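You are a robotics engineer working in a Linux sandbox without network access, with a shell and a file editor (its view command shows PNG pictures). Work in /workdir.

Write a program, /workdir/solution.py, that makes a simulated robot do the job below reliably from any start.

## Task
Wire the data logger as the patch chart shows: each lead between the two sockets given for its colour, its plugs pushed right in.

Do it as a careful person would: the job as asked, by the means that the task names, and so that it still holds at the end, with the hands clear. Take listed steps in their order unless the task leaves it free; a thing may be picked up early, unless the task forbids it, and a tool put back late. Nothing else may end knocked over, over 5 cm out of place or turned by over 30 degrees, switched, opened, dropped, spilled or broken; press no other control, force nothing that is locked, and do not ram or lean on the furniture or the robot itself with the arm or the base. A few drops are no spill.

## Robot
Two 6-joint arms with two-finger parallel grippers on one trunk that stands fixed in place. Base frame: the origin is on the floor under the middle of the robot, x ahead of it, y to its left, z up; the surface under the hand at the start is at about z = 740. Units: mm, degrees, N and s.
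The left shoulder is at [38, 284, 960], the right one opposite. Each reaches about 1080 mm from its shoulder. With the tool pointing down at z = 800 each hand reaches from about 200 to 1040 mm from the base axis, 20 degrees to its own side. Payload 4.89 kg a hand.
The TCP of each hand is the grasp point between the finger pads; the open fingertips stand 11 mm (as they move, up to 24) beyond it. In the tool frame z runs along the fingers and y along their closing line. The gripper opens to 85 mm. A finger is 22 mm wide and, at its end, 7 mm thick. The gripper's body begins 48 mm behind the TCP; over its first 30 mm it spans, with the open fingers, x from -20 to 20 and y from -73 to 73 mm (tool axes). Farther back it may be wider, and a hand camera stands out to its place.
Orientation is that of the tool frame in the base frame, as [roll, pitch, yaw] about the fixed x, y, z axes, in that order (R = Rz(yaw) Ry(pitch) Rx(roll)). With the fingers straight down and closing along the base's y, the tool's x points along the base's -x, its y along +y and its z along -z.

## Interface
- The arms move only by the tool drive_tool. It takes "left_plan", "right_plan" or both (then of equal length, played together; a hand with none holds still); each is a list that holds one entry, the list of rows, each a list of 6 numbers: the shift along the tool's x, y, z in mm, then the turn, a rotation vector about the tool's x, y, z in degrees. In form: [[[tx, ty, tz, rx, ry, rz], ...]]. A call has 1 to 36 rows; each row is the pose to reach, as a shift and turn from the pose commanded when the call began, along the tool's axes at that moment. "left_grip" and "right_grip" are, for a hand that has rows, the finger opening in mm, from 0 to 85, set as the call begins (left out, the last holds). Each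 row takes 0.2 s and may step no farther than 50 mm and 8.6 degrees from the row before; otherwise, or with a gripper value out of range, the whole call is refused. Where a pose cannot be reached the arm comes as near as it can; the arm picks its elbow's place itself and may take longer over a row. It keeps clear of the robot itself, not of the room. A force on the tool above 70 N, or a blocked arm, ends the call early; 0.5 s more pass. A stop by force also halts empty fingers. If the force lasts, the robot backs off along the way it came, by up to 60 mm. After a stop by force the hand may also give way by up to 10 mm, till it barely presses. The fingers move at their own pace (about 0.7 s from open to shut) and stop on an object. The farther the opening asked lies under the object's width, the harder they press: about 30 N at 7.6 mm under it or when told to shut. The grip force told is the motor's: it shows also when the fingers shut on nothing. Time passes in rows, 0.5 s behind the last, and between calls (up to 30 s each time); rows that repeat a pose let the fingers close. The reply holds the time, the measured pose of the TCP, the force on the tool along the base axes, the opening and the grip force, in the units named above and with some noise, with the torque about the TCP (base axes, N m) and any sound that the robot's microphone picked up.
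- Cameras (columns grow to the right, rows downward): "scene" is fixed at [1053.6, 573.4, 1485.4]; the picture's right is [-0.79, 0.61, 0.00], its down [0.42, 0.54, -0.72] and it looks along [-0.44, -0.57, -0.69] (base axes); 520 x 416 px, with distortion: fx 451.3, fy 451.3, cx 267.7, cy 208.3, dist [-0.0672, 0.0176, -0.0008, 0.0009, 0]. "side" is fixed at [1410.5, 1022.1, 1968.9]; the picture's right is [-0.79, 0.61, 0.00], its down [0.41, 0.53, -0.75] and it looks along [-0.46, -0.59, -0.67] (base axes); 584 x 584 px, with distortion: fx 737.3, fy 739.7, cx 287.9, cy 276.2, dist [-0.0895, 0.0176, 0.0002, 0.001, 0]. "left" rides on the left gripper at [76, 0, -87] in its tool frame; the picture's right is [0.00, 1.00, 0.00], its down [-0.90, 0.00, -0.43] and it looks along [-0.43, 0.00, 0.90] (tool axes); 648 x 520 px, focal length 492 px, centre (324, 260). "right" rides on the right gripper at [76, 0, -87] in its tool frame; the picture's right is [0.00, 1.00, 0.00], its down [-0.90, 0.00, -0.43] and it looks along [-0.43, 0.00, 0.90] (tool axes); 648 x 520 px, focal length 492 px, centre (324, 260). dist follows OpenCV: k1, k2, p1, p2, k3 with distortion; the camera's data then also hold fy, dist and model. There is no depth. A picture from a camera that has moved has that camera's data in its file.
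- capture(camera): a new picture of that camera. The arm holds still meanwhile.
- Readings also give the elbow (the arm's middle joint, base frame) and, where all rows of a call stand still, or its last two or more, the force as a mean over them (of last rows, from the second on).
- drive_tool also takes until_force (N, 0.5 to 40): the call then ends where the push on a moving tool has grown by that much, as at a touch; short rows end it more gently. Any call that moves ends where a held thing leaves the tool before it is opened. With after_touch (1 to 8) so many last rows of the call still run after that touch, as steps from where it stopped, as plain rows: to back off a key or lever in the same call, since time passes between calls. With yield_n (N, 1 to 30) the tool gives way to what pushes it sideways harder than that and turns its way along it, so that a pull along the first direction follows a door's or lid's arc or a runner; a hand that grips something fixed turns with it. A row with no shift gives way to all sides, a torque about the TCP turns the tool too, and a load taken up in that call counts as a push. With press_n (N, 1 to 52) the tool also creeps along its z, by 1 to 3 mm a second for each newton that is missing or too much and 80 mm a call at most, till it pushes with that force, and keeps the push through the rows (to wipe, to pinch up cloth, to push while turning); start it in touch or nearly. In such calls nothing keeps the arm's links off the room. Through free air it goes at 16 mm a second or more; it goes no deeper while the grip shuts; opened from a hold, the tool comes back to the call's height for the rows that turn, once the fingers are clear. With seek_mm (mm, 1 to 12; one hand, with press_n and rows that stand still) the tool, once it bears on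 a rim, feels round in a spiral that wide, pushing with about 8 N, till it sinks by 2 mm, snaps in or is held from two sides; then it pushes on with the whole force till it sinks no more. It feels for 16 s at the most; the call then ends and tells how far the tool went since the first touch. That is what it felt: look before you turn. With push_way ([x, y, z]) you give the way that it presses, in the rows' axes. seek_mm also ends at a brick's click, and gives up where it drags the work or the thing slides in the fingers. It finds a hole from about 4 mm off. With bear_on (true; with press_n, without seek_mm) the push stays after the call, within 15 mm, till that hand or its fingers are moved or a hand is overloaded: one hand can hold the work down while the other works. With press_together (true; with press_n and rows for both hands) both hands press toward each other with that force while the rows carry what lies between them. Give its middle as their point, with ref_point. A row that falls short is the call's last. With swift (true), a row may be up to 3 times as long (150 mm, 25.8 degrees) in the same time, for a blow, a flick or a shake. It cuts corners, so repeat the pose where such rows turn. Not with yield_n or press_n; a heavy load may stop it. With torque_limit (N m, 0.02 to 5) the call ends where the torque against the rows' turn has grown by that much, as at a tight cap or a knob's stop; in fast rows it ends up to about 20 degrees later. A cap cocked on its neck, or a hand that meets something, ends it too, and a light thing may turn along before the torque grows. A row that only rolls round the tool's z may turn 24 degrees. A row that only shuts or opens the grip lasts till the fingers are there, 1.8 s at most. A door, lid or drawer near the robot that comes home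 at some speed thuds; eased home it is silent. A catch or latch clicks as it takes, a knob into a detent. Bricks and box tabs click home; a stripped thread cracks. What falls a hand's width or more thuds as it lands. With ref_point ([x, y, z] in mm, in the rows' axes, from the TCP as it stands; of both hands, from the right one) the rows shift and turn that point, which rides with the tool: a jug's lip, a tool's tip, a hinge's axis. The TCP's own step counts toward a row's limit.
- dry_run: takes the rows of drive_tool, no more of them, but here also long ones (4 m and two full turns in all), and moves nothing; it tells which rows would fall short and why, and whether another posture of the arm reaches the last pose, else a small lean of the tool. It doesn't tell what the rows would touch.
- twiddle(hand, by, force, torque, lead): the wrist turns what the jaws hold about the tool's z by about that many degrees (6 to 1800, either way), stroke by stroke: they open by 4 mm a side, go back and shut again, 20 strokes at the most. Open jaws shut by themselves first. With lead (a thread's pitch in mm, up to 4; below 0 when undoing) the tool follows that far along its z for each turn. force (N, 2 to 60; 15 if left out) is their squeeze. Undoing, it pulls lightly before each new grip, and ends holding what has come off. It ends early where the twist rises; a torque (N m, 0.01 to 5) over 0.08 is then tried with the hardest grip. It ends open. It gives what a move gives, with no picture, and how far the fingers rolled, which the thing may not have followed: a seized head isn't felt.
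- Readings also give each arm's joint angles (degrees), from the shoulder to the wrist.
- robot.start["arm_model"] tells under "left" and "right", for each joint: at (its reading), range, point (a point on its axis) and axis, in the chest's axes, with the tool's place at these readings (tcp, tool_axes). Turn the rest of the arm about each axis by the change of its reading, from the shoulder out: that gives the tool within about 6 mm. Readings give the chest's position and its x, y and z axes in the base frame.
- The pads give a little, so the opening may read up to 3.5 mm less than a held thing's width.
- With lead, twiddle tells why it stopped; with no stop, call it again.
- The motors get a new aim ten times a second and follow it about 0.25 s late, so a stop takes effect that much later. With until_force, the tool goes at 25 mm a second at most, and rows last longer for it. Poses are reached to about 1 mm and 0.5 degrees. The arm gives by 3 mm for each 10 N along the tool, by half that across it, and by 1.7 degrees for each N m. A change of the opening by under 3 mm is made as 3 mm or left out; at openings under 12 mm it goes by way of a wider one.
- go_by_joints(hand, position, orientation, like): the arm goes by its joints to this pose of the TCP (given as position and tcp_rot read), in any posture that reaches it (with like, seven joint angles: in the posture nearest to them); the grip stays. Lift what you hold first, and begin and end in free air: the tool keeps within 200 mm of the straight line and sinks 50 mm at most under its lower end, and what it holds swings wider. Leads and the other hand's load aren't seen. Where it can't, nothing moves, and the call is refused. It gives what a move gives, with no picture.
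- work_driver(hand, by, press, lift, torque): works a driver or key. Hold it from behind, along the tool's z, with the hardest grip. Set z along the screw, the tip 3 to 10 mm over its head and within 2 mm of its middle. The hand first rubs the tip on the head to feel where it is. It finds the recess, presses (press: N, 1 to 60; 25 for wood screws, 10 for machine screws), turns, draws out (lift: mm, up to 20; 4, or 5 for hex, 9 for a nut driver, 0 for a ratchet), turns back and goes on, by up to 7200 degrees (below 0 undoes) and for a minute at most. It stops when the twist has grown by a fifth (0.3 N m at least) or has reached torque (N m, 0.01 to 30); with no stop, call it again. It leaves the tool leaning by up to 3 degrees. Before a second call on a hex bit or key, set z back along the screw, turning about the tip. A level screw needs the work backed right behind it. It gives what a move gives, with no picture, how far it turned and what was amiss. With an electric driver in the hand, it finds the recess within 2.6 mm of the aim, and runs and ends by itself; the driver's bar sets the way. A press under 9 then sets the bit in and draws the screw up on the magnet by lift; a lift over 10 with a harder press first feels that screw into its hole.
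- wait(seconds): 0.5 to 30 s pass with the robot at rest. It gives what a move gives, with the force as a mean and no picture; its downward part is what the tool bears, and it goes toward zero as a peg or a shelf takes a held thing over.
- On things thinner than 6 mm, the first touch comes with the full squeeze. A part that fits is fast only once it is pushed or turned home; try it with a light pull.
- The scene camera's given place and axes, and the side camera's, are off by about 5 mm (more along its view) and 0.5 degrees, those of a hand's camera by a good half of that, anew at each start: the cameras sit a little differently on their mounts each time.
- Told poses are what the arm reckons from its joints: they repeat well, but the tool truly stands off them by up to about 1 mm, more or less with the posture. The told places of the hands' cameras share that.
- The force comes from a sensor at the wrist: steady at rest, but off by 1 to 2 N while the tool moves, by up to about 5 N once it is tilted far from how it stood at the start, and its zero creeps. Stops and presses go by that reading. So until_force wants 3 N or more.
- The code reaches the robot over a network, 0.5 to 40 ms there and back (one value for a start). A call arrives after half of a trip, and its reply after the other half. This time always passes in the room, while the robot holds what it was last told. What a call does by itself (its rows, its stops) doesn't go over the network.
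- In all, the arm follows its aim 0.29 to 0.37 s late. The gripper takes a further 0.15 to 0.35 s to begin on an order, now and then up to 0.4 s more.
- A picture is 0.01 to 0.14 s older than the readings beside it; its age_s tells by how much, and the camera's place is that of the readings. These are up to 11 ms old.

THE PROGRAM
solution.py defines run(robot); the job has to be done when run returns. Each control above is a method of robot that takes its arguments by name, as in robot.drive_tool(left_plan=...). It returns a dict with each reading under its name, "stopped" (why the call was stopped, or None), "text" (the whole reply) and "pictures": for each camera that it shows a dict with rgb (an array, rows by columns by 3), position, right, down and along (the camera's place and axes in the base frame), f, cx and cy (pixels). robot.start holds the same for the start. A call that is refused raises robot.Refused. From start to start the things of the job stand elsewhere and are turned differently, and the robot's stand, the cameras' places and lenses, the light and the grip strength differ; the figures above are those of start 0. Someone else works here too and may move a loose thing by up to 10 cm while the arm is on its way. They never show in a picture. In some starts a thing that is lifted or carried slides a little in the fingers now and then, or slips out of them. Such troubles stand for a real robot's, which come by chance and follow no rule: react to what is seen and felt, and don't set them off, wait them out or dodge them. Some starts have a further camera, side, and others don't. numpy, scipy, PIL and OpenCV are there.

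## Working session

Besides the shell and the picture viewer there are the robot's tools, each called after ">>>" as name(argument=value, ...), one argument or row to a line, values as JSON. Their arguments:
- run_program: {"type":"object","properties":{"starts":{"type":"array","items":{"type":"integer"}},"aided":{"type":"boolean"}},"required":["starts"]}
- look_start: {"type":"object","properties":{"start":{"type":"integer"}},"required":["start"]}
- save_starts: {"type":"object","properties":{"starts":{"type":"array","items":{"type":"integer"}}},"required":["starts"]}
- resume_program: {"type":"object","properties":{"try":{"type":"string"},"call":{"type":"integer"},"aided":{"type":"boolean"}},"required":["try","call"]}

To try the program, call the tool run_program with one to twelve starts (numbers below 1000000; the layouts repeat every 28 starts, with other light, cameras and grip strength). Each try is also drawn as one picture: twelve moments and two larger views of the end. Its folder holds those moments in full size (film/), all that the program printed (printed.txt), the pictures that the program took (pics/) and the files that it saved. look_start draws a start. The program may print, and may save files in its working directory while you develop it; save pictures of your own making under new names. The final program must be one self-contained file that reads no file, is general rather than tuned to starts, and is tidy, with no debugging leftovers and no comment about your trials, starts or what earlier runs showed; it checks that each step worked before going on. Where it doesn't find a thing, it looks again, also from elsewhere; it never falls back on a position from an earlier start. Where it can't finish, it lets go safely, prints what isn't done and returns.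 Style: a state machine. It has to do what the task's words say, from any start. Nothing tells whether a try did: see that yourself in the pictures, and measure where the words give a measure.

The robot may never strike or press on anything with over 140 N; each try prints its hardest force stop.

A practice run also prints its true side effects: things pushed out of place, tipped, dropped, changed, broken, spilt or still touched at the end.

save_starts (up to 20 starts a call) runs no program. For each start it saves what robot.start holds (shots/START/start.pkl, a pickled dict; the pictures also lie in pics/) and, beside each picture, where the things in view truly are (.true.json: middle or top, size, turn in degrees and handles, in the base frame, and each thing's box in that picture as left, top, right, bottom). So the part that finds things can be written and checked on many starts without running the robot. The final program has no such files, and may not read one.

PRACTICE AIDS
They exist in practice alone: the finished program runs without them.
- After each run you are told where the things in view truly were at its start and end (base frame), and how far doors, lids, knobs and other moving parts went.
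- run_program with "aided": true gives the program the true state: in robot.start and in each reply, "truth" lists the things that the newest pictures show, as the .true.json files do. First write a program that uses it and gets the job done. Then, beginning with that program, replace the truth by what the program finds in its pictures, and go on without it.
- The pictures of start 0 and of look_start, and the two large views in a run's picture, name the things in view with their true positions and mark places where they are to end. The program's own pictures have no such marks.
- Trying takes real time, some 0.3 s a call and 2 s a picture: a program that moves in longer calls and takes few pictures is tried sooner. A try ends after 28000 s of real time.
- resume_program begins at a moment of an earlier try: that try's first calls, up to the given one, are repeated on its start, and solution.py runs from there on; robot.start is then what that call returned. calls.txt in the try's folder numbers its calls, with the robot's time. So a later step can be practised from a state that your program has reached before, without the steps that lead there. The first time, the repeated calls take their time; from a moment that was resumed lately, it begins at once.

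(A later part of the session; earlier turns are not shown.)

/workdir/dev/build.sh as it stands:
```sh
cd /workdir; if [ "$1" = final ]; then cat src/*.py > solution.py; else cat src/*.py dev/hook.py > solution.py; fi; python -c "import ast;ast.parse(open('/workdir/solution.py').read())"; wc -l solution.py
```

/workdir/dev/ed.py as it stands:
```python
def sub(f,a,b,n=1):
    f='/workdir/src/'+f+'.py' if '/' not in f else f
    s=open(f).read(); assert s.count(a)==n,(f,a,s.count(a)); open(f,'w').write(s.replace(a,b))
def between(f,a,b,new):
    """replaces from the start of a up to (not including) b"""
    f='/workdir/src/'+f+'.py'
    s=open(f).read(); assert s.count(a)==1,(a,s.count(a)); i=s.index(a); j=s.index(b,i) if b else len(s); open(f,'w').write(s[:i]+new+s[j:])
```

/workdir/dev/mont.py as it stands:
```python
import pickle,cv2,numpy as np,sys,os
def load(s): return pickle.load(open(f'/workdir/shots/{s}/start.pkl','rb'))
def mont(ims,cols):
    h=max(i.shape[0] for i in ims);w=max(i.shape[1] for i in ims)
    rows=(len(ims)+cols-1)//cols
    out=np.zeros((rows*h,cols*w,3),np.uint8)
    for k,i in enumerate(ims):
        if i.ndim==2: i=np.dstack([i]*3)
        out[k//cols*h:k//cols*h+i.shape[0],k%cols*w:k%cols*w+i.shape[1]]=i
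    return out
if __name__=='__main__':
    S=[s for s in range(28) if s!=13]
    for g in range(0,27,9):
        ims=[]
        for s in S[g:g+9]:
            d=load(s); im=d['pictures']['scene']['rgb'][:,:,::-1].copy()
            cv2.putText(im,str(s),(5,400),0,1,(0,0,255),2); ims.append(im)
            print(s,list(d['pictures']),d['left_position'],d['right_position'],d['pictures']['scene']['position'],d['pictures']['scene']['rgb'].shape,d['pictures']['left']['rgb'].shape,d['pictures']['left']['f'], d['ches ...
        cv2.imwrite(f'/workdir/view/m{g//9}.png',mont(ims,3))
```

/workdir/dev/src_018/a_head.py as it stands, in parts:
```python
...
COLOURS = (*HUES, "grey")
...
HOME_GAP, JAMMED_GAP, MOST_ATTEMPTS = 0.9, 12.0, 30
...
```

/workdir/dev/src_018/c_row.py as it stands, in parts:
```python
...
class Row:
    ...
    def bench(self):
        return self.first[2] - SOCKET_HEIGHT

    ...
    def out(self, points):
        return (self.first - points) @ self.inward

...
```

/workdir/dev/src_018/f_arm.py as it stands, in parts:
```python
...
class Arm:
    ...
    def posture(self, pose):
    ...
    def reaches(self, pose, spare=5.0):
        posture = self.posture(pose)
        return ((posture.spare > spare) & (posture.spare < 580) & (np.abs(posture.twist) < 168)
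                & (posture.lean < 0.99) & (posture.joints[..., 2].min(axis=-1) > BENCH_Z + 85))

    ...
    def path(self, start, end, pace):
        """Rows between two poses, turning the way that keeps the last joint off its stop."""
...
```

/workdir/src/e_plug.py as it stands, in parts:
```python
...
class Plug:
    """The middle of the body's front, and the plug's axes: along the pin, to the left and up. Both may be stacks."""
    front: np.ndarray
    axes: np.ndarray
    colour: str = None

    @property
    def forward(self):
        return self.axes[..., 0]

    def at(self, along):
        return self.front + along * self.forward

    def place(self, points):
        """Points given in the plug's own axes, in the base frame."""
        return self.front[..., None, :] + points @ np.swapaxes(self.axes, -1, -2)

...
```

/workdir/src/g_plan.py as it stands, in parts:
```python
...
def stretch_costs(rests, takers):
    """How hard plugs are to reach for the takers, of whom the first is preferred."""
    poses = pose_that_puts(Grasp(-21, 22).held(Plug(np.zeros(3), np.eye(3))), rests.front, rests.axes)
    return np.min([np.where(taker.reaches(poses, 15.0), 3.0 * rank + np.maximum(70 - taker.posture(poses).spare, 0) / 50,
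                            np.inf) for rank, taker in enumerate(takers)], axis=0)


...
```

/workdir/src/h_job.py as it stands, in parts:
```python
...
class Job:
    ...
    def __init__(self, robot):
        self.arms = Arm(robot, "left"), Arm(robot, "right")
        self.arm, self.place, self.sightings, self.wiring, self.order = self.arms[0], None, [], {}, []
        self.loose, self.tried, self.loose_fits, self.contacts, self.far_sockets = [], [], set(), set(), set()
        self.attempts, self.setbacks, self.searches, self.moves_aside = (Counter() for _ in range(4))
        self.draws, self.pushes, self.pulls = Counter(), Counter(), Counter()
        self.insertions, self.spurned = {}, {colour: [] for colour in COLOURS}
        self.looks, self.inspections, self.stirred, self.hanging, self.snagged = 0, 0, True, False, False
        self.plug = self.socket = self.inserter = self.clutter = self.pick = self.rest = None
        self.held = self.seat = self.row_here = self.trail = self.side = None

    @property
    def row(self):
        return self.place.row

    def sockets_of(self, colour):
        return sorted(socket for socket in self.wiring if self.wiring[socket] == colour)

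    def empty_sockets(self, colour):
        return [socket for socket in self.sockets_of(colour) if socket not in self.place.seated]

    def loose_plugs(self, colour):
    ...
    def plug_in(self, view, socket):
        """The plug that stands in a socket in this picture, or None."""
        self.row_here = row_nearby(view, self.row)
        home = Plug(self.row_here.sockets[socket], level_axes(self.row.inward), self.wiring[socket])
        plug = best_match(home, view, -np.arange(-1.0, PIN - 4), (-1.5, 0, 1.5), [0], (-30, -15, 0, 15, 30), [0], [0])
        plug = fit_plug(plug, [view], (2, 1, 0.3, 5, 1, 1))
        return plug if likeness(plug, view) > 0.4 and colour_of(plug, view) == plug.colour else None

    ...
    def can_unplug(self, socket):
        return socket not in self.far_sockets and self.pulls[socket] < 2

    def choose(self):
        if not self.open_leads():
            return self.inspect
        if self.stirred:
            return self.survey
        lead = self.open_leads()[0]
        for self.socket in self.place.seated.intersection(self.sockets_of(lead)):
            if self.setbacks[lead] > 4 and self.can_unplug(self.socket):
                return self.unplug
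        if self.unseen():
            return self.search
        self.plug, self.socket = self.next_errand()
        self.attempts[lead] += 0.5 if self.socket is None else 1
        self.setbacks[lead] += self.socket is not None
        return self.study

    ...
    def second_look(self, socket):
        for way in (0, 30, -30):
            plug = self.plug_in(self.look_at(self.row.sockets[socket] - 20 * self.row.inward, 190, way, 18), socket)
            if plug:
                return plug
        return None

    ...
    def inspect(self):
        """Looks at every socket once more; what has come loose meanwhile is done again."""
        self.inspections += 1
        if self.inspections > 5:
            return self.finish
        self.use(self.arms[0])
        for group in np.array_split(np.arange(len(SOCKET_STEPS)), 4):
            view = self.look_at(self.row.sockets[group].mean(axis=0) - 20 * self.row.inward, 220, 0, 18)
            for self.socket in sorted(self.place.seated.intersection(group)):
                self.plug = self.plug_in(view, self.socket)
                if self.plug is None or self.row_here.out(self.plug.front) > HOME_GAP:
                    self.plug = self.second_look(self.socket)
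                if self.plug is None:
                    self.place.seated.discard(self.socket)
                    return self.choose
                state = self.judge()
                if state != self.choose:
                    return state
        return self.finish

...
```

```bash
cd /workdir && python - <<'E'
import sys; sys.path.insert(0,'dev')
from ed import *
sub('g_plan','''    return np.min([np.where(taker.reaches(poses, 15.0), 3.0 * rank + np.maximum(70 - taker.posture(poses).spare, 0) / 50,
                            np.inf) for rank, taker in enumerate(takers)], axis=0)
''','''    costs = [np.where(taker.reaches(poses, 15.0), np.maximum(70 - taker.posture(poses).spare, 0) / 50, np.inf)
             for taker in takers]
    return np.min([cost + 3.0 * rank for rank, cost in enumerate(costs)], axis=0)
''')
between('h_job','''        self.arms = Arm(robot, "left"), Arm(robot, "right")''','''    @property
    def row(self):''','''        self.arms = Arm(robot, "left"), Arm(robot, "right")
        self.arm = self.arms[0]

        # What is known of the bench.
        self.place, self.sightings, self.wiring, self.order = None, [], {}, []
        self.loose, self.contacts, self.far_sockets, self.loose_fits = [], set(), set(), set()
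        self.stirred = True

        # The errand at hand.
        self.plug = self.socket = self.side = self.inserter = self.clutter = self.pick = self.rest = None
        self.held = self.seat = self.row_here = self.trail = None
        self.hanging = self.snagged = False

        # What has been done so far, so that nothing is tried the same way for ever.
        self.attempts, self.setbacks, self.searches, self.moves_aside = (Counter() for _ in range(4))
        self.draws, self.pushes, self.pulls = (Counter() for _ in range(3))
        self.tried, self.insertions, self.spurned = [], {}, {colour: [] for colour in COLOURS}
        self.looks = self.inspections = 0

''')
sub('h_job','''        for self.socket in self.place.seated.intersection(self.sockets_of(lead)):
            if self.setbacks[lead] > 4 and self.can_unplug(self.socket):
                return self.unplug
''','''        for socket in self.place.seated.intersection(self.sockets_of(lead)):
            if self.setbacks[lead] > 4 and self.can_unplug(socket):
                self.socket = socket
                return self.unplug
''')
sub('h_job','''            for self.socket in sorted(self.place.seated.intersection(group)):
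                self.plug = self.plug_in(view, self.socket)
                if self.plug is None or self.row_here.out(self.plug.front) > HOME_GAP:
                    self.plug = self.second_look(self.socket)
                if self.plug is None:
                    self.place.seated.discard(self.socket)
''','''            for socket in sorted(self.place.seated.intersection(group)):
                self.socket, self.plug = socket, self.plug_in(view, socket)
                if self.plug is None or self.row_here.out(self.plug.front) > HOME_GAP:
                    self.plug = self.second_look(socket)
                if self.plug is None:
                    self.place.seated.discard(socket)
''')
E
sh dev/build.sh; awk 'length>120{print FILENAME": "FNR": "length}' src/*.py; timeout 400 python dev/fake.py 2 30 2>&1 | tail -8
```

```text
2095 solution.py
find read surv ybgrpoG sear sear sear
```

>>> run_program(
  starts=[78,53,54,55,41,32,35,48,28,29,34,39],
  aided=false,
)

```text
start 78: the program ran to its end; ended at 1480 s after 645 calls; force stops 0; side effects: none; picture: runs/020_start78/film.png
truly, at the start (base frame, mm): green lead middle [931.0, 105.0, 743.0]; green plug middle [981.0, -6.0, 747.0], turned -168.0 degrees; green plug middle [930.0, -16.0, 747.0], turned -168.0 degrees; yellow lead middle [787.0, 187.0, 743.0]; yellow plug middle [809.0, 68.0, 747.0], turned 178.0 degrees; yellow plug middle [757.0, 70.0, 747.0], turned 178.0 degrees; blue lead middle [817.0, 83.0, 743.0]; blue plug middle [842.0, -35.0, 747.0], turned 179.0 degrees; blue plug middle [790.0, -35.0, 747.0], turned 179.0 degrees; red lead middle [647.0, 89.0, 743.0]; red plug middle [671.0, -30.0, 747.0], turned 179.0 degrees; red plug middle [619.0, -29.0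, 747.0], turned 179.0 degrees; purple lead middle [542.0, 107.0, 743.0]; purple plug middle [570.0, -10.0, 747.0], turned -179.0 degrees; purple plug middle [518.0, -11.0, 747.0], turned -179.0 degrees; orange lead middle [473.0, 187.0, 742.0]
truly, at the end (base frame, mm): green lead middle [766.0, 13.0, 761.0]; green plug middle [894.0, -83.0, 772.0], turned -180.0 degrees; green plug middle [650.0, -83.0, 772.0], turned 180.0 degrees; yellow lead middle [857.0, 27.0, 753.0]; yellow plug middle [936.0, -83.0, 772.0], turned -180.0 degrees; yellow plug middle [776.0, -83.0, 772.0], turned 180.0 degrees; blue lead middle [786.0, 25.0, 757.0]; blue plug middle [852.0, -83.0, 772.0], turned -180.0 degrees; blue plug middle [692.0, -83.0, 772.0], turned 180.0 degrees; red lead middle [857.0, 15.0, 763.0]; red plug middle [978.0, -83.0, 772.0], turned -180.0 degrees; red plug middle [734.0, -83.0, 772.0], turned 180.0 degrees; purple lead middle [486.0, 33.0, 755.0]; purple plug middle [524.0, -83.0, 772.0], turned -180.0 degrees; purple plug middle [447.0, -83.0, 772.0], turned 180.0 degrees; orange lead middle [505.0, 23.0, 761.0]
seated 14 picks 23 sim 1480.4 real 2026

start 53: the program ran to its end; ended at 1159 s after 527 calls; force stops 0; side effects: none; picture: runs/020_start53/film.png
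truly, at the start (base frame, mm): green lead middle [1036.0, 158.0, 743.0]; green plug middle [1035.0, 37.0, 747.0], turned 167.0 degrees; green plug middle [984.0, 49.0, 747.0], turned 167.0 degrees; yellow lead middle [861.0, 192.0, 742.0]; yellow plug middle [914.0, 83.0, 747.0], turned -166.0 degrees; yellow plug middle [863.0, 71.0, 747.0], turned -166.0 degrees; blue lead middle [813.0, 106.0, 743.0]; blue plug middle [819.0, -17.0, 747.0], turned 160.0 degrees; blue plug middle [770.0, 1.0, 747.0], turned 160.0 degrees; red lead middle [709.0, 107.0, 743.0]; red plug middle [720.0, -14.0, 747.0], turned 173.0 degrees; red plug middle [669.0, -7.0, 747.0], turned 173.0 degrees; purple lead middle [608.0, 125.0, 743.0]; purple plug middle [634.0, 7.0, 747.0], turned -180.0 degrees; purple plug middle [582.0, 7.0, 747.0], turned -180.0 degrees; orange lead middle [463.0, 151.0, 743.0]
truly, at the end (base frame, mm): green lead middle [829.0, 9.0, 769.0]; green plug middle [700.0, -83.0, 772.0], turned 180.0 degrees; green plug middle [944.0, -83.0, 772.0], turned -180.0 degrees; yellow lead middle [911.0, 20.0, 780.0]; yellow plug middle [986.0, -83.0, 772.0], turned 179.0 degrees; yellow plug middle [826.0, -83.0, 772.0], turned 180.0 degrees; blue lead middle [814.0, 26.0, 752.0]; blue plug middle [902.0, -83.0, 772.0], turned -180.0 degrees; blue plug middle [742.0, -83.0, 772.0], turned 180.0 degrees; red lead middle [904.0, -8.0, 764.0]; red plug middle [784.0, -83.0, 772.0], turned 180.0 degrees; red plug middle [1028.0, -83.0, 772.0], turned -179.0 degrees; purple lead middle [536.0, 34.0, 756.0]; purple plug middle [574.0, -83.0, 772.0], turned -180.0 degrees; purple plug middle [497.0, -83.0, 772.0], turned 180.0 degrees; orange lead middle [557.0, 22.0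, 756.0]
seated 14 picks 20 sim 1159.0 real 1475

start 54: the program ran to its end; ended at 1319 s after 566 calls; force stops 0; side effects: none; picture: runs/020_start54/film.png
truly, at the start (base frame, mm): green lead middle [1004.0, 139.0, 743.0]; green plug middle [1022.0, 19.0, 747.0], turned 176.0 degrees; green plug middle [970.0, 23.0, 747.0], turned 176.0 degrees; yellow lead middle [862.0, 241.0, 742.0]; yellow plug middle [910.0, 128.0, 747.0], turned -167.0 degrees; yellow plug middle [861.0, 123.0, 747.0], turned -168.0 degrees; blue lead middle [853.0, 139.0, 743.0]; blue plug middle [856.0, 18.0, 747.0], turned 169.0 degrees; blue plug middle [805.0, 28.0, 747.0], turned 169.0 degrees; red lead middle [737.0, 134.0, 743.0]; red plug middle [759.0, 15.0, 747.0], turned 178.0 degrees; red plug middle [707.0, 17.0, 747.0], turned 178.0 degrees; purple lead middle [575.0, 196.0, 743.0]; purple plug middle [631.0, 89.0, 747.0], turned -165.0 degrees; purple plug middle [581.0, 75.0, 747.0], turned -165.0 degrees; orange lead middle [423.0, 208.0, 743.0]
truly, at the end (base frame, mm): green lead middle [834.0, 59.0, 775.0]; green plug middle [700.0, -33.0, 772.0], turned 180.0 degrees; green plug middle [944.0, -33.0, 772.0], turned 180.0 degrees; yellow lead middle [903.0, 78.0, 755.0]; yellow plug middle [986.0, -33.0, 772.0], turned 179.0 degrees; yellow plug middle [826.0, -33.0, 772.0], turned 180.0 degrees; blue lead middle [824.0, 78.0, 754.0]; blue plug middle [902.0, -33.0, 772.0], turned -180.0 degrees; blue plug middle [742.0, -33.0, 772.0], turned 180.0 degrees; red lead middle [902.0, 49.0, 768.0]; red plug middle [784.0, -33.0, 772.0], turned 180.0 degrees; red plug middle [1028.0, -33.0, 772.0], turned -180.0 degrees; purple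 lead middle [537.0, 83.0, 755.0]; purple plug middle [574.0, -33.0, 772.0], turned 180.0 degrees; purple plug middle [497.0, -33.0, 772.0], turned 180.0 degrees; orange lead middle [555.0, 73.0, 760.0]
seated 14 picks 19 sim 1318.8 real 1800

start 55: the program ran to its end; ended at 1159 s after 539 calls; force stops 0; side effects: none; picture: runs/020_start55/film.png
truly, at the start (base frame, mm): green lead middle [983.0, 164.0, 743.0]; green plug middle [997.0, 44.0, 747.0], turned 174.0 degrees; green plug middle [945.0, 50.0, 747.0], turned 174.0 degrees; yellow lead middle [852.0, 106.0, 743.0]; yellow plug middle [904.0, -3.0, 747.0], turned -167.0 degrees; yellow plug middle [853.0, -15.0, 747.0], turned -167.0 degrees; blue lead middle [762.0, 128.0, 743.0]; blue plug middle [775.0, 8.0, 747.0], turned 174.0 degrees; blue plug middle [723.0, 14.0, 747.0], turned 174.0 degrees; red lead middle [664.0, 86.0, 743.0]; red plug middle [687.0, -33.0, 747.0], turned 179.0 degrees; red plug middle [635.0, -32.0, 747.0], turned 179.0 degrees; purple lead middle [589.0, 137.0, 743.0]; purple plug middle [600.0, 17.0, 747.0], turned 173.0 degrees; purple plug middle [548.0, 24.0, 747.0], turned 173.0 degrees; orange lead middle [401.0, 127.0, 743.0]
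truly, at the end (base frame, mm): green lead middle [773.0, 6.0, 770.0]; green plug middle [650.0, -83.0, 772.0], turned 180.0 degrees; green plug middle [894.0, -83.0, 772.0], turned -180.0 degrees; yellow lead middle [855.0, 28.0, 755.0]; yellow plug middle [936.0, -83.0, 772.0], turned -180.0 degrees; yellow plug middle [776.0, -83.0, 772.0], turned 180.0 degrees; blue lead middle [771.0, 28.0, 755.0]; blue plug middle [852.0, -83.0, 772.0], turned -180.0 degrees; blue plug middle [692.0, -83.0, 772.0], turned 180.0 degrees; red lead middle [864.0, 13.0, 762.0]; red plug middle [978.0, -83.0, 772.0], turned -180.0 degrees; red plug middle [734.0, -83.0, 772.0], turned -178.0 degrees; purple lead middle [484.0, 34.0, 757.0]; purple plug middle [524.0, -83.0, 772.0], turned 180.0 degrees; purple plug middle [447.0, -83.0, 772.0], turned 180.0 degrees; orange lead middle [506.0, 22.0, 756.0]
seated 14 picks 21 sim 1158.8 real 1443

start 41: the program ran to its end; ended at 1660 s after 691 calls; force stops 0; side effects: none; picture: runs/020_start41/film.png
truly, at the start (base frame, mm): green lead middle [964.0, 35.0, 743.0]; green plug middle [1039.0, -61.0, 747.0], turned -155.0 degrees; green plug middle [992.0, -83.0, 747.0], turned -155.0 degrees; yellow lead middle [818.0, 86.0, 743.0]; yellow plug middle [864.0, -24.0, 747.0], turned -170.0 degrees; yellow plug middle [813.0, -36.0, 747.0], turned -171.0 degrees; blue lead middle [819.0, -7.0, 743.0]; blue plug middle [861.0, -120.0, 747.0], turned -172.0 degrees; blue plug middle [809.0, -127.0, 747.0], turned -172.0 degrees; red lead middle [708.0, 40.0, 743.0]; red plug middle [745.0, -76.0, 747.0], turned -175.0 degrees; red plug middle [693.0, -81.0, 747.0], turned -175.0 degrees; purple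 lead middle [549.0, 19.0, 743.0]; purple plug middle [613.0, -84.0, 747.0], turned -161.0 degrees; purple plug middle [564.0, -102.0, 747.0], turned -161.0 degrees; orange lead middle [478.0, -18.0, 743.0]
truly, at the end (base frame, mm): green lead middle [826.0, -87.0, 765.0]; green plug middle [700.0, -183.0, 772.0], turned 179.0 degrees; green plug middle [944.0, -183.0, 772.0], turned -180.0 degrees; yellow lead middle [915.0, -120.0, 769.0]; yellow plug middle [986.0, -183.0, 772.0], turned -180.0 degrees; yellow plug middle [826.0, -183.0, 772.0], turned 0.0 degrees; blue lead middle [820.0, -72.0, 754.0]; blue plug middle [902.0, -183.0, 772.0], turned -180.0 degrees; blue plug middle [742.0, -183.0, 772.0], turned 180.0 degrees; red lead middle [825.0, -70.0, 755.0]; red plug middle [736.0, -12.0, 747.0], turned 102.0 degrees; red plug middle [784.0, -183.0, 772.0], turned 180.0 degrees; purple lead middle [535.0, -67.0, 754.0]; purple plug middle [574.0, -183.0, 772.0], turned 180.0 degrees; purple plug middle [497.0, -183.0, 772.0], turned -180.0 degrees; orange lead middle [555.0, -77.0, 758.0]
Not done: socket 1 from the left lacks its red plug.
seated 13 picks 19 sim 1660.4 real 2180

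start 32: the program ran to its end; ended at 1317 s after 565 calls; force stops 0; side effects: none; picture: runs/020_start32/film.png
truly, at the start (base frame, mm): green lead middle [1011.0, 27.0, 743.0]; green plug middle [1023.0, -94.0, 747.0], turned 173.0 degrees; green plug middle [971.0, -88.0, 747.0], turned 173.0 degrees; yellow lead middle [906.0, -2.0, 743.0]; yellow plug middle [926.0, -121.0, 747.0], turned 178.0 degrees; yellow plug middle [874.0, -119.0, 747.0], turned 177.0 degrees; blue lead middle [720.0, -3.0, 746.0]; blue plug middle [813.0, -54.0, 747.0], turned -145.0 degrees; blue plug middle [773.0, -130.0, 747.0], turned -155.0 degrees; red lead middle [711.0, -16.0, 744.0]; red plug middle [717.0, -144.0, 747.0], turned 178.0 degrees; red plug middle [671.0, -122.0, 747.0], turned 175.0 degrees; purple lead middle [592.0, 46.0, 743.0]; purple plug middle [630.0, -69.0, 747.0], turned -174.0 degrees; purple plug middle [578.0, -74.0, 747.0], turned -174.0 degrees; orange lead middle [518.0, 2.0, 743.0]
truly, at the end (base frame, mm): green lead middle [830.0, -88.0, 771.0]; green plug middle [944.0, -183.0, 772.0], turned -179.0 degrees; green plug middle [700.0, -183.0, 772.0], turned 180.0 degrees; yellow lead middle [915.0, -101.0, 766.0]; yellow plug middle [986.0, -183.0, 772.0], turned -179.0 degrees; yellow plug middle [826.0, -183.0, 772.0], turned 180.0 degrees; blue lead middle [825.0, -73.0, 753.0]; blue plug middle [902.0, -183.0, 772.0], turned -180.0 degrees; blue plug middle [742.0, -183.0, 772.0], turned 180.0 degrees; red lead middle [907.0, -115.0, 767.0]; red plug middle [784.0, -183.0, 772.0], turned 180.0 degrees; red plug middle [1028.0, -183.0, 772.0], turned -180.0 degrees; purple lead middle [523.0, -69.0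, 756.0]; purple plug middle [574.0, -183.0, 772.0], turned -180.0 degrees; purple plug middle [497.0, -183.0, 772.0], turned -123.0 degrees; orange lead middle [556.0, -78.0, 755.0]
seated 14 picks 21 sim 1317.0 real 1737

start 35: the program ran to its end; ended at 1636 s after 705 calls; force stops 0; side effects: none; picture: runs/020_start35/film.png
truly, at the start (base frame, mm): green lead middle [976.0, 18.0, 743.0]; green plug middle [1025.0, -92.0, 747.0], turned -166.0 degrees; green plug middle [974.0, -104.0, 747.0], turned -167.0 degrees; yellow lead middle [921.0, 18.0, 745.0]; yellow plug middle [924.0, -105.0, 747.0], turned 171.0 degrees; yellow plug middle [876.0, -92.0, 747.0], turned 171.0 degrees; blue lead middle [862.0, 44.0, 744.0]; blue plug middle [810.0, -65.0, 747.0], turned 141.0 degrees; blue plug middle [768.0, -33.0, 747.0], turned 141.0 degrees; red lead middle [701.0, -15.0, 743.0]; red plug middle [739.0, -130.0, 747.0], turned -174.0 degrees; red plug middle [687.0, -135.0, 747.0], turned -174.0 degrees; purple lead middle [565.0, -3.0, 743.0]; purple plug middle [607.0, -116.0, 747.0], turned -172.0 degrees; purple plug middle [556.0, -123.0, 747.0], turned -172.0 degrees; orange lead middle [482.0, -9.0, 743.0]
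truly, at the end (base frame, mm): green lead middle [825.0, -90.0, 765.0]; green plug middle [700.0, -183.0, 772.0], turned 180.0 degrees; green plug middle [944.0, -183.0, 772.0], turned 0.0 degrees; yellow lead middle [905.0, -72.0, 754.0]; yellow plug middle [986.0, -182.0, 772.0], turned -179.0 degrees; yellow plug middle [826.0, -183.0, 772.0], turned 180.0 degrees; blue lead middle [825.0, -81.0, 763.0]; blue plug middle [902.0, -183.0, 772.0], turned 0.0 degrees; blue plug middle [742.0, -183.0, 772.0], turned 0.0 degrees; red lead middle [911.0, -117.0, 768.0]; red plug middle [1028.0, -182.0, 772.0], turned -179.0 degrees; red plug middle [784.0, -183.0, 772.0], turned 180.0 degrees; purple lead middle [537.0, -66.0, 755.0]; purple plug middle [574.0, -183.0, 772.0], turned -180.0 degrees; purple plug middle [497.0, -183.0, 772.0], turned -180.0 degrees; orange lead middle [554.0, -77.0, 760.0]
seated 14 picks 26 sim 1635.5 real 2060

start 48: the program ran to its end; ended at 1418 s after 623 calls; force stops 0; side effects: none; picture: runs/020_start48/film.png
truly, at the start (base frame, mm): green lead middle [935.0, 105.0, 741.0]; green plug middle [966.0, -12.0, 747.0], turned -178.0 degrees; green plug middle [914.0, -14.0, 747.0], turned -177.0 degrees; yellow lead middle [927.0, -14.0, 743.0]; yellow plug middle [952.0, -132.0, 747.0], turned 180.0 degrees; yellow plug middle [900.0, -132.0, 747.0], turned 180.0 degrees; blue lead middle [779.0, 40.0, 743.0]; blue plug middle [819.0, -72.0, 747.0], turned -170.0 degrees; blue plug middle [768.0, -82.0, 747.0], turned -175.0 degrees; red lead middle [702.0, -2.0, 743.0]; red plug middle [731.0, -120.0, 747.0], turned -172.0 degrees; red plug middle [678.0, -122.0, 747.0], turned 179.0 degrees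; purple lead middle [598.0, 24.0, 743.0]; purple plug middle [619.0, -95.0, 747.0], turned 178.0 degrees; purple plug middle [567.0, -93.0, 747.0], turned 178.0 degrees; orange lead middle [462.0, -6.0, 743.0]
truly, at the end (base frame, mm): green lead middle [826.0, -86.0, 761.0]; green plug middle [944.0, -183.0, 772.0], turned -180.0 degrees; green plug middle [700.0, -183.0, 772.0], turned 180.0 degrees; yellow lead middle [904.0, -95.0, 763.0]; yellow plug middle [826.0, -183.0, 772.0], turned -180.0 degrees; yellow plug middle [986.0, -183.0, 772.0], turned -180.0 degrees; blue lead middle [819.0, -72.0, 757.0]; blue plug middle [902.0, -183.0, 772.0], turned -180.0 degrees; blue plug middle [742.0, -183.0, 772.0], turned 180.0 degrees; red lead middle [911.0, -111.0, 766.0]; red plug middle [1028.0, -183.0, 772.0], turned -179.0 degrees; red plug middle [784.0, -183.0, 772.0], turned 179.0 degrees; purple lead middle [536.0, -67.0, 755.0]; purple plug middle [574.0, -183.0, 772.0], turned 180.0 degrees; purple plug middle [497.0, -183.0, 772.0], turned 180.0 degrees; orange lead middle [556.0, -77.0, 759.0]
seated 14 picks 22 sim 1417.5 real 1846

start 28: the program ran to its end; ended at 1080 s after 477 calls; force stops 0; side effects: none; picture: runs/020_start28/film.png
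truly, at the start (base frame, mm): green lead middle [940.0, 157.0, 743.0]; green plug middle [974.0, 39.0, 747.0], turned -178.0 degrees; green plug middle [922.0, 39.0, 747.0], turned -176.0 degrees; yellow lead middle [877.0, 190.0, 742.0]; yellow plug middle [879.0, 77.0, 747.0], turned 165.0 degrees; yellow plug middle [828.0, 72.0, 747.0], turned 170.0 degrees; blue lead middle [771.0, 100.0, 743.0]; blue plug middle [767.0, -21.0, 747.0], turned 165.0 degrees; blue plug middle [716.0, -8.0, 747.0], turned 165.0 degrees; red lead middle [667.0, 112.0, 743.0]; red plug middle [665.0, -9.0, 747.0], turned 166.0 degrees; red plug middle [614.0, 3.0, 747.0], turned 166.0 degrees; purple lead middle [548.0, 83.0, 743.0]; purple plug middle [572.0, -36.0, 747.0], turned 179.0 degrees; purple plug middle [520.0, -35.0, 747.0], turned 179.0 degrees; orange lead middle [496.0, 181.0, 743.0]
truly, at the end (base frame, mm): green lead middle [773.0, 14.0, 761.0]; green plug middle [894.0, -83.0, 772.0], turned 180.0 degrees; green plug middle [650.0, -83.0, 772.0], turned 180.0 degrees; yellow lead middle [855.0, 27.0, 753.0]; yellow plug middle [936.0, -83.0, 772.0], turned -180.0 degrees; yellow plug middle [776.0, -83.0, 772.0], turned 180.0 degrees; blue lead middle [772.0, 28.0, 755.0]; blue plug middle [852.0, -83.0, 772.0], turned -180.0 degrees; blue plug middle [692.0, -83.0, 772.0], turned 180.0 degrees; red lead middle [856.0, -10.0, 770.0]; red plug middle [734.0, -83.0, 772.0], turned 180.0 degrees; red plug middle [978.0, -83.0, 772.0], turned -180.0 degrees; purple lead middle [485.0, 33.0, 755.0]; purple plug middle [524.0, -83.0, 772.0], turned -180.0 degrees; purple plug middle [447.0, -83.0, 772.0], turned 180.0 degrees; orange lead middle [504.0, 23.0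, 761.0]
seated 14 picks 18 sim 1080.0 real 1458

start 29: the program ran to its end; ended at 1332 s after 547 calls; force stops 0; side effects: none; picture: runs/020_start29/film.png
truly, at the start (base frame, mm): green lead middle [900.0, 208.0, 741.0]; green plug middle [966.0, 106.0, 747.0], turned -160.0 degrees; green plug middle [917.0, 88.0, 747.0], turned -160.0 degrees; yellow lead middle [869.0, 118.0, 743.0]; yellow plug middle [912.0, 2.0, 747.0], turned 178.0 degrees; yellow plug middle [860.0, 4.0, 747.0], turned 178.0 degrees; blue lead middle [696.0, 115.0, 744.0]; blue plug middle [779.0, 27.0, 747.0], turned -154.0 degrees; blue plug middle [734.0, 0.0, 747.0], turned -149.0 degrees; red lead middle [670.0, 120.0, 746.0]; red plug middle [683.0, -1.0, 747.0], turned 173.0 degrees; red plug middle [631.0, 6.0, 747.0], turned 174.0 degrees; purple lead middle [589.0, 140.0, 743.0]; purple plug middle [573.0, 20.0, 747.0], turned 160.0 degrees; purple plug middle [524.0, 38.0, 747.0], turned 160.0 degrees; orange lead middle [428.0, 159.0, 743.0]
truly, at the end (base frame, mm): green lead middle [768.0, 7.0, 771.0]; green plug middle [650.0, -83.0, 772.0], turned 180.0 degrees; green plug middle [894.0, -83.0, 772.0], turned -180.0 degrees; yellow lead middle [847.0, 27.0, 756.0]; yellow plug middle [936.0, -83.0, 772.0], turned -180.0 degrees; yellow plug middle [776.0, -83.0, 772.0], turned 180.0 degrees; blue lead middle [775.0, 28.0, 756.0]; blue plug middle [852.0, -83.0, 772.0], turned -180.0 degrees; blue plug middle [692.0, -83.0, 772.0], turned 180.0 degrees; red lead middle [861.0, -19.0, 768.0]; red plug middle [734.0, -83.0, 772.0], turned 0.0 degrees; red plug middle [978.0, -83.0, 772.0], turned 0.0 degrees; purple lead middle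 [487.0, 33.0, 755.0]; purple plug middle [524.0, -83.0, 772.0], turned 180.0 degrees; purple plug middle [447.0, -83.0, 772.0], turned 180.0 degrees; orange lead middle [504.0, 22.0, 761.0]
seated 14 picks 18 sim 1332.2 real 1816

start 34: the program ran to its end; ended at 1194 s after 511 calls; force stops 0; side effects: none; picture: runs/020_start34/film.png
truly, at the start (base frame, mm): green lead middle [1040.0, 184.0, 743.0]; green plug middle [1015.0, 66.0, 747.0], turned 156.0 degrees; green plug middle [967.0, 87.0, 747.0], turned 156.0 degrees; yellow lead middle [904.0, 176.0, 743.0]; yellow plug middle [890.0, 56.0, 747.0], turned 161.0 degrees; yellow plug middle [841.0, 73.0, 747.0], turned 161.0 degrees; blue lead middle [738.0, 136.0, 743.0]; blue plug middle [768.0, 19.0, 747.0], turned -178.0 degrees; blue plug middle [716.0, 17.0, 747.0], turned -178.0 degrees; red lead middle [616.0, 148.0, 743.0]; red plug middle [668.0, 37.0, 747.0], turned -167.0 degrees; red plug middle [618.0, 28.0, 747.0], turned -170.0 degrees; purple lead middle [573.0, 150.0, 746.0]; purple plug middle [573.0, 26.0, 747.0], turned 172.0 degrees; purple plug middle [523.0, 43.0, 747.0], turned 166.0 degrees; orange lead middle [504.0, 134.0, 744.0]
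truly, at the end (base frame, mm): green lead middle [773.0, 55.0, 772.0]; green plug middle [650.0, -33.0, 772.0], turned 180.0 degrees; green plug middle [894.0, -33.0, 772.0], turned -180.0 degrees; yellow lead middle [857.0, 78.0, 754.0]; yellow plug middle [936.0, -33.0, 772.0], turned -180.0 degrees; yellow plug middle [776.0, -33.0, 772.0], turned 180.0 degrees; blue lead middle [772.0, 78.0, 755.0]; blue plug middle [852.0, -33.0, 772.0], turned -180.0 degrees; blue plug middle [692.0, -33.0, 772.0], turned 180.0 degrees; red lead middle [857.0, 64.0, 760.0]; red plug middle [978.0, -33.0, 772.0], turned -180.0 degrees; red plug middle [734.0, -33.0, 772.0], turned 180.0 degrees; purple lead middle [485.0, 83.0, 754.0]; purple plug middle [524.0, -33.0, 772.0], turned -180.0 degrees; purple plug middle [447.0, -33.0, 772.0], turned -180.0 degrees; orange lead middle [506.0, 73.0, 758.0]
seated 14 picks 18 sim 1193.7 real 1606

start 39: the program ran to its end; ended at 1218 s after 508 calls; force stops 0; side effects: none; picture: runs/020_start39/film.png
truly, at the start (base frame, mm): green lead middle [909.0, 117.0, 743.0]; green plug middle [991.0, 28.0, 747.0], turned -150.0 degrees; green plug middle [946.0, 2.0, 747.0], turned -150.0 degrees; yellow lead middle [824.0, 152.0, 744.0]; yellow plug middle [883.0, 33.0, 747.0], turned -163.0 degrees; yellow plug middle [830.0, 46.0, 747.0], turned -156.0 degrees; blue lead middle [761.0, 141.0, 744.0]; blue plug middle [790.0, 25.0, 747.0], turned -176.0 degrees; blue plug middle [739.0, 21.0, 747.0], turned -178.0 degrees; red lead middle [617.0, 113.0, 744.0]; red plug middle [684.0, 11.0, 747.0], turned -158.0 degrees; red plug middle [634.0, -7.0, 747.0], turned -161.0 degrees; purple lead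 middle [551.0, 99.0, 744.0]; purple plug middle [578.0, -14.0, 747.0], turned -177.0 degrees; purple plug middle [526.0, -24.0, 747.0], turned -180.0 degrees; orange lead middle [413.0, 110.0, 743.0]
truly, at the end (base frame, mm): green lead middle [773.0, 14.0, 762.0]; green plug middle [894.0, -83.0, 772.0], turned -180.0 degrees; green plug middle [650.0, -83.0, 772.0], turned 180.0 degrees; yellow lead middle [854.0, 28.0, 756.0]; yellow plug middle [936.0, -83.0, 772.0], turned 179.0 degrees; yellow plug middle [776.0, -83.0, 772.0], turned 180.0 degrees; blue lead middle [773.0, 28.0, 754.0]; blue plug middle [852.0, -83.0, 772.0], turned -180.0 degrees; blue plug middle [692.0, -83.0, 772.0], turned 180.0 degrees; red lead middle [855.0, 15.0, 761.0]; red plug middle [978.0, -83.0, 772.0], turned -180.0 degrees; red plug middle [734.0, -83.0, 772.0], turned 180.0 degrees; purple lead middle [487.0, 33.0, 755.0]; purple plug middle [524.0, -83.0, 772.0], turned -180.0 degrees; purple plug middle [447.0, -83.0, 772.0], turned 180.0 degrees; orange lead middle [506.0, 23.0, 759.0]
seated 14 picks 17 sim 1217.9 real 1648
```

```bash
cd /workdir && cp solution.py dev/solution_020.py && cp -r src dev/src_020 && cat runs/020_start41/trace.txt | cut -c1-260
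```

```text
find read surv brygpoG 
#19 ~ red(284,106,5): stud rest l(-21,30,0,0,1.3)>(293,150,0) appr grip 14.0 lift shif put_ 
#38 ~ yellow(163,159,10): stud rest l(-21,30,0,0,5.0)>(153,199,15) appr grip 14.0 lift shif put_ 
#57 ~ yellow(214,147,8): stud rest 
#61 6 blue(218,56,8): stud l(-21,30,0,0,1.3) appr grip 14.0 lift draw land blue(166,100,0) carr aim ente push chec 0.0 surv bgpryoG 
#102 3 blue(175,101,33): stud l(-21,30,0,0,1.3) appr grip 14.0 lift carr aim ente push chec -0.2 surv prygoG 
#131 ~ orange(525,46,-1): stud rest l(-21,30,0,0,1.3)>(549,166,0) appr grip 14.0 lift shif put_ 
#150 ~ orange(515,138,28): stud rest 
#154 11 purple(462,81,20): stud l(-21,30,0,0,1.3) appr grip 14.0 lift draw land purple(427,100,0) carr aim ente push chec -0.0 surv prygoG 
#196 10 purple(427,103,36): stud l(-21,30,0,0,1.3) appr grip 14.0 lift carr aim ente push chec -0.3 surv rygoG 
#225 ~ green(34,100,25): stud rest l(-21,50,15,0,1.3)>(54,219,35) appr grip 14.0 lift shif put_ 
#244 5 red(334,102,7): stud l(-21,30,0,0,1.3) appr grip 14.0 lift draw land red(380,130,0) carr aim ente push chec -0.1 surv rygoG 
#282 0 red(377,147,-66): stud 
#284 0 red(377,146,-66): stud 
#286 0 red(377,147,-66): stud 
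#288 0 red(377,147,-66): stud 
#290 0 red(377,147,-66): stud unpl draw land red(388,100,0) carr aim ente push chec 0.1 surv rygoG 
#331 0 red(385,117,-53): stud 
#333 0 red(385,117,-53): stud 
#335 0 red(384,117,-53): stud 
#337 0 red(384,117,-53): stud 
#339 0 red(385,117,-53): stud unpl draw land red(388,130,0) carr aim ente push chec -0.0 surv rygoG 
#379 0 red(386,146,-65): stud 
#381 0 red(386,146,-66): stud 
#383 0 red(386,147,-66): stud 
#385 0 red(386,146,-66): stud 
#387 0 red(386,146,-65): stud 
#389 0 red(386,147,-66): stud 
#391 0 red(386,146,-66): stud 
#393 4 yellow(161,160,28): stud l(-21,40,0,0,5.0) appr grip 14.0 lift carr aim ente push chec -0.2 
#414 1 yellow(118,285,113): stud r(-25,30,15,0,1.3) appr grip 14.0 lift carr aim ente push chec -0.4 surv goGr sear 
#457 ~ red(284,162,-139): stud rest l(-12,15,0,0,1.3)>(271,183,-15) appr grip 14.0 lift shif put_ 
#478 2 green(61,205,22): stud l(-21,30,0,0,1.3) appr grip 14.0 lift carr aim ente push chec 0.1 
#501 7 green(13,177,12): stud rest l(-25,50,-15,0,1.3)>(106,203,35) appr grip 14.0 lift shif put_ 
#520 7 green(12,218,87): stud l(-21,30,-30,0,1.3) appr grip 14.0 lift carr aim ente push chec 0.0 surv oGr 
#547 12 orange(575,74,18): stud l(-21,30,0,0,1.3) appr grip 14.0 lift draw land orange(381,100,0) carr aim ente push chec -0.1 surv oGr 
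#585 8 orange(392,109,39): stud l(-21,30,0,0,1.3) appr grip 14.0 lift carr aim ente push chec 0.1 surv Gr 
#610 9 grey(641,75,5): stud l(-21,30,0,0,1.3) appr grip 14.0 lift carr aim ente push chec -0.1 
#633 13 grey(698,74,-1): stud l(-21,22,0,0,1.3) appr grip 14.0 lift carr aim ente push chec -0.2 surv r 
#658 0 red(297,175,-77): stud 
#660 0 red(297,175,-77): stud 
#662 0 red(297,175,-78): stud 
#664 0 red(297,175,-78): stud 
#666 0 red(297,175,-77): stud 
#668 0 red(297,175,-78): stud 
#670 0 red(297,175,-78): stud 
#672 0 red(297,175,-77): stud 
#674 0 red(297,175,-78): stud 
#676 0 red(297,175,-78): stud 
#678 0 red(297,175,-78): stud 
#680 0 red(297,175,-78): stud insp fini
```

View /workdir/runs/020_start41/film.png

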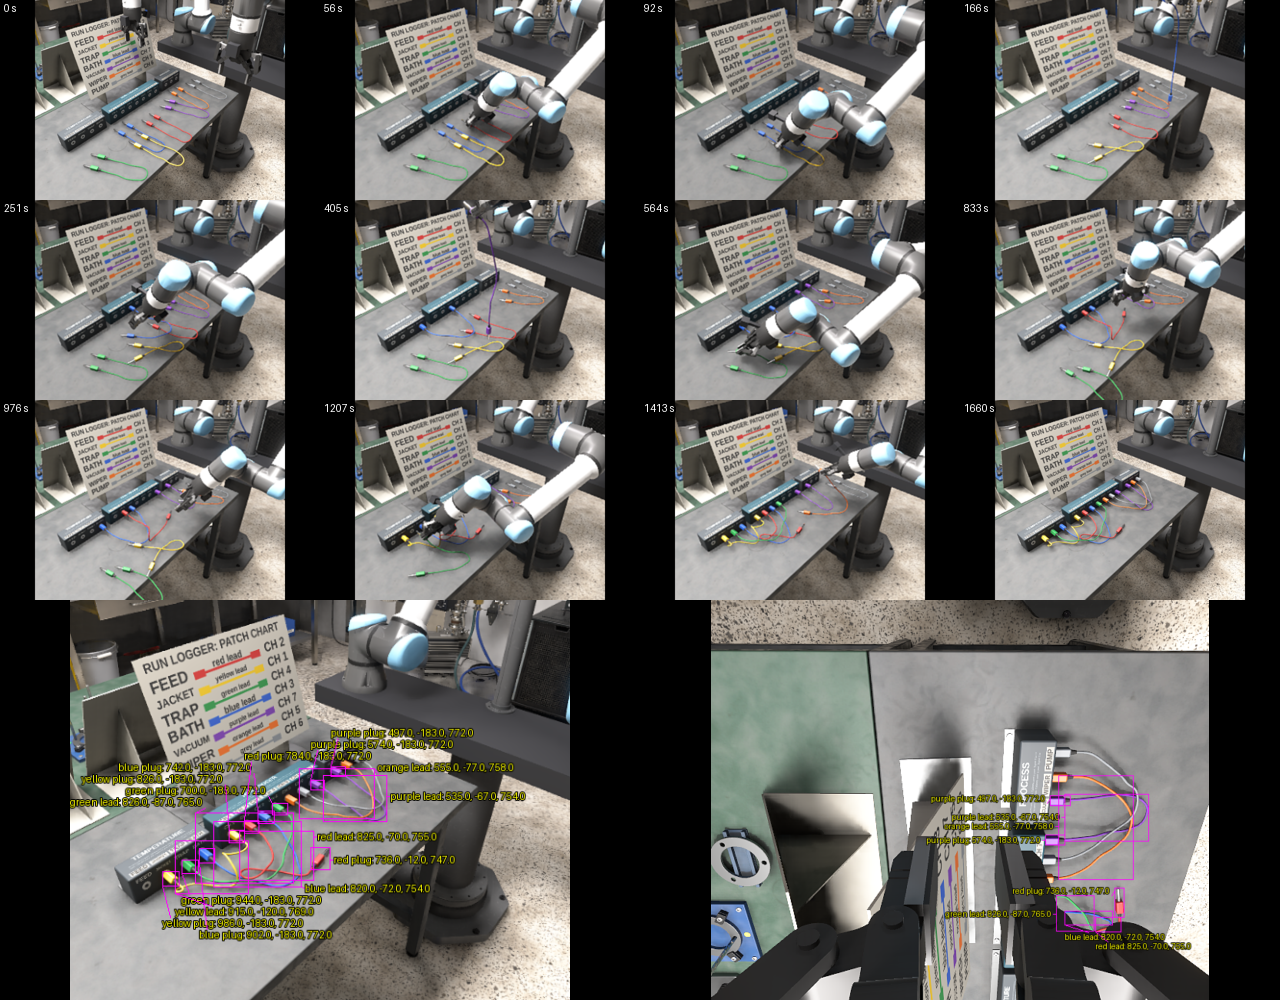

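```bash
cd /workdir && cat dev/lib.py | head -60; grep -n "loose" runs/020_start41/log.txt | sed -n '1,3p;10,12p' | cut -c1-330; grep -n "Row(" runs/020_start41/log.txt runs/020_start32/log.txt runs/020_start35/log.txt runs/020_start48/log.txt | cut -c1-250; ls runs/020_start41 shots | head -60
```

```text
import glob,pickle,time,json,sys
sys.path.insert(0,'/workdir/dev')
from mont import mont,load
for _f in sorted(glob.glob('/workdir/src/*.py')): exec(compile(open(_f).read(),_f,'exec'))
np.set_printoptions(precision=2,suppress=True,linewidth=200)
def bgr(v): return np.clip(v.rgb[:,:,::-1],0,255).astype(np.uint8).copy()
def truth(s): return [t for t in json.load(open(f'/workdir/shots/{s}/pics/000_scene.true.json'))['things'] if 'plug' in t['name']]
def survey(s):
    f,y,m=pickle.load(open('/workdir/dev/cal006.pkl','rb'))[s]
    return Row(f,y),[View(p,m) for p in pickle.load(open(f'/workdir/runs/006_start{s}/pics.pkl','rb'))]
def draw(im,plug,view,col=(255,0,255),text=None,k=1):
    px,n=outline(plug,view)
    for p in px: cv2.circle(im,tuple(np.round((p+0.5)*k-0.5).astype(int)),1,col,-1)
    if text: cv2.putText(im,text,tuple((view.project(plug.at(-50))*k).astype(int)),0,0.45,(0,0,0),3);cv2.putText(im,text,tuple((view.project(plug.at(-50))*k).astype(int)),0,0.45,(255,255,255),1)
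def show(ims,cols,name='a'): cv2.imwrite(f'/workdir/view/{name}.png',mont(ims,cols))
import os,re
def runview(run,n,snap):
    """the picture of call n (or the last one before)"""
    caps=[int(x) for x in re.findall(r'#(\d+) capture',open(f'/workdir/runs/{run}/log.txt').read())]
    files=sorted((f for f in glob.glob(f'/workdir/runs/{run}/pics/*.png') if not os.path.basename(f).startswith('000')),key=lambda f:int(os.path.basename(f).split('_')[0]))
    files=files[len(files)-len(caps):] if len(files)>len(caps) else files
    f=[files[sum(c<=n for c in caps)-1]]
    p=json.load(open(f[0][:-4]+'.json'));p['rgb']=cv2.imread(f[0])[:,:,::-1]
    return View(p,snap['mount'],snap.get('vwidth',snap['width']))
def snaps(run): return pickle.load(open(f'/workdir/runs/{run}/snap.pkl','rb'))
def label(im,text,y=16,col=(0,255,255)):
    cv2.putText(im,text,(4,y),0,0.5,(0,0,0),3);cv2.putText(im,text,(4,y),0,0.5,col,1);return im
17:   loose red(334,102,5) red(282,107,5) orange(578,47,-1) orange(526,46,-1) green(34,100,26) blue(218,56,8) blue(167,62,8) purple(463,81,20) grey(696,73,-3) grey(644,74,-1) contacts [] set()
25:   loose red(284,106,5) red(335,103,5) orange(525,47,-1) orange(577,48,0) yellow(215,146,8) yellow(165,158,8) green(34,100,25) green(-13,122,26) blue(167,62,7) blue(219,55,7) purple(414,99,19) purple(463,82,19) grey(695,73,-1) grey(642,74,1) contacts ['purple/orange', 'blue/yellow'] {0, 1}
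57:   loose red(335,102,6) red(288,142,7) orange(525,47,-1) orange(577,48,0) yellow(163,159,10) yellow(213,147,10) green(34,100,25) green(-13,122,26) blue(166,62,8) blue(218,56,8) purple(414,99,19) purple(463,82,19) grey(695,73,-1) grey(642,74,1) contacts ['purple/orange', 'blue/yellow'] {0, 1}
318:   loose red(334,103,6) red(243,141,27) orange(514,137,29) orange(575,74,18) yellow(160,160,28) yellow(113,213,74) green(34,100,25) green(-13,122,26) purple(427,103,36) grey(695,73,-1) grey(645,74,2) contacts ['purple/orange', 'grey/orange', 'blue/red'] {0, 1}
368:   loose red(334,102,7) red(243,141,27) orange(511,135,30) orange(575,74,18) yellow(161,159,28) yellow(113,213,74) green(-13,122,26) green(34,100,25) grey(695,73,-1) grey(645,74,6) contacts ['grey/orange', 'purple/orange', 'red/orange', 'blue/red'] {0, 1}
400:   loose red(334,102,7) red(243,141,27) orange(511,135,30) orange(575,74,18) yellow(160,160,28) yellow(120,286,117) green(58,210,25) green(13,177,12) grey(695,73,-1) grey(645,74,6) contacts ['grey/orange', 'purple/orange', 'red/orange', 'blue/red'] {0, 1}
runs/020_start41/log.txt:16:Row(first=array([1028.1, -188.2,  773. ]), yaw=np.float64(-89.98068421357138)) [-1.  -0.5  0.2  0.1  0.   0.1] rygbyrbgogppog
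runs/020_start32/log.txt:16:Row(first=array([1029.7, -185.7,  772.3]), yaw=np.float64(-89.8373031406338)) [ 1.5  1.8 -0.  -0.  -0.1 -0.3] rygbyrbgogppog
runs/020_start35/log.txt:16:Row(first=array([1028.5, -187.4,  772.7]), yaw=np.float64(-89.93557374864199)) [-1.2 -1.3  3.9  0.1  0.1 -0.3] rygbyrbgogppog
runs/020_start48/log.txt:16:Row(first=array([1029.1, -189.3,  772.2]), yaw=np.float64(-89.96738027737608)) [ 1.7  0.6 -0.6 -0.1  0.4 -0.2] rygbyrbgogppog
runs/020_start41:
calls.txt
film
film.png
log.txt
pics
printed.txt
snap.pkl
solution.py
trace.txt

shots:
0
1
10
11
12
14
15
16
17
18
19
2
20
21
22
23
24
25
26
27
3
4
5
6
7
8
9
```

>>> save_starts(
  starts=[41,32,69,97],
)

```text
shots/41: start.pkl, pics/000_scene.true.json, pics/000_right.true.json, pics/000_left.true.json, pics/000_side.true.json
shots/32: start.pkl, pics/000_scene.true.json, pics/000_right.true.json, pics/000_left.true.json, pics/000_side.true.json
shots/69: start.pkl, pics/000_scene.true.json, pics/000_right.true.json, pics/000_left.true.json, pics/000_side.true.json
shots/97: start.pkl, pics/000_scene.true.json, pics/000_right.true.json, pics/000_left.true.json, pics/000_side.true.json
```

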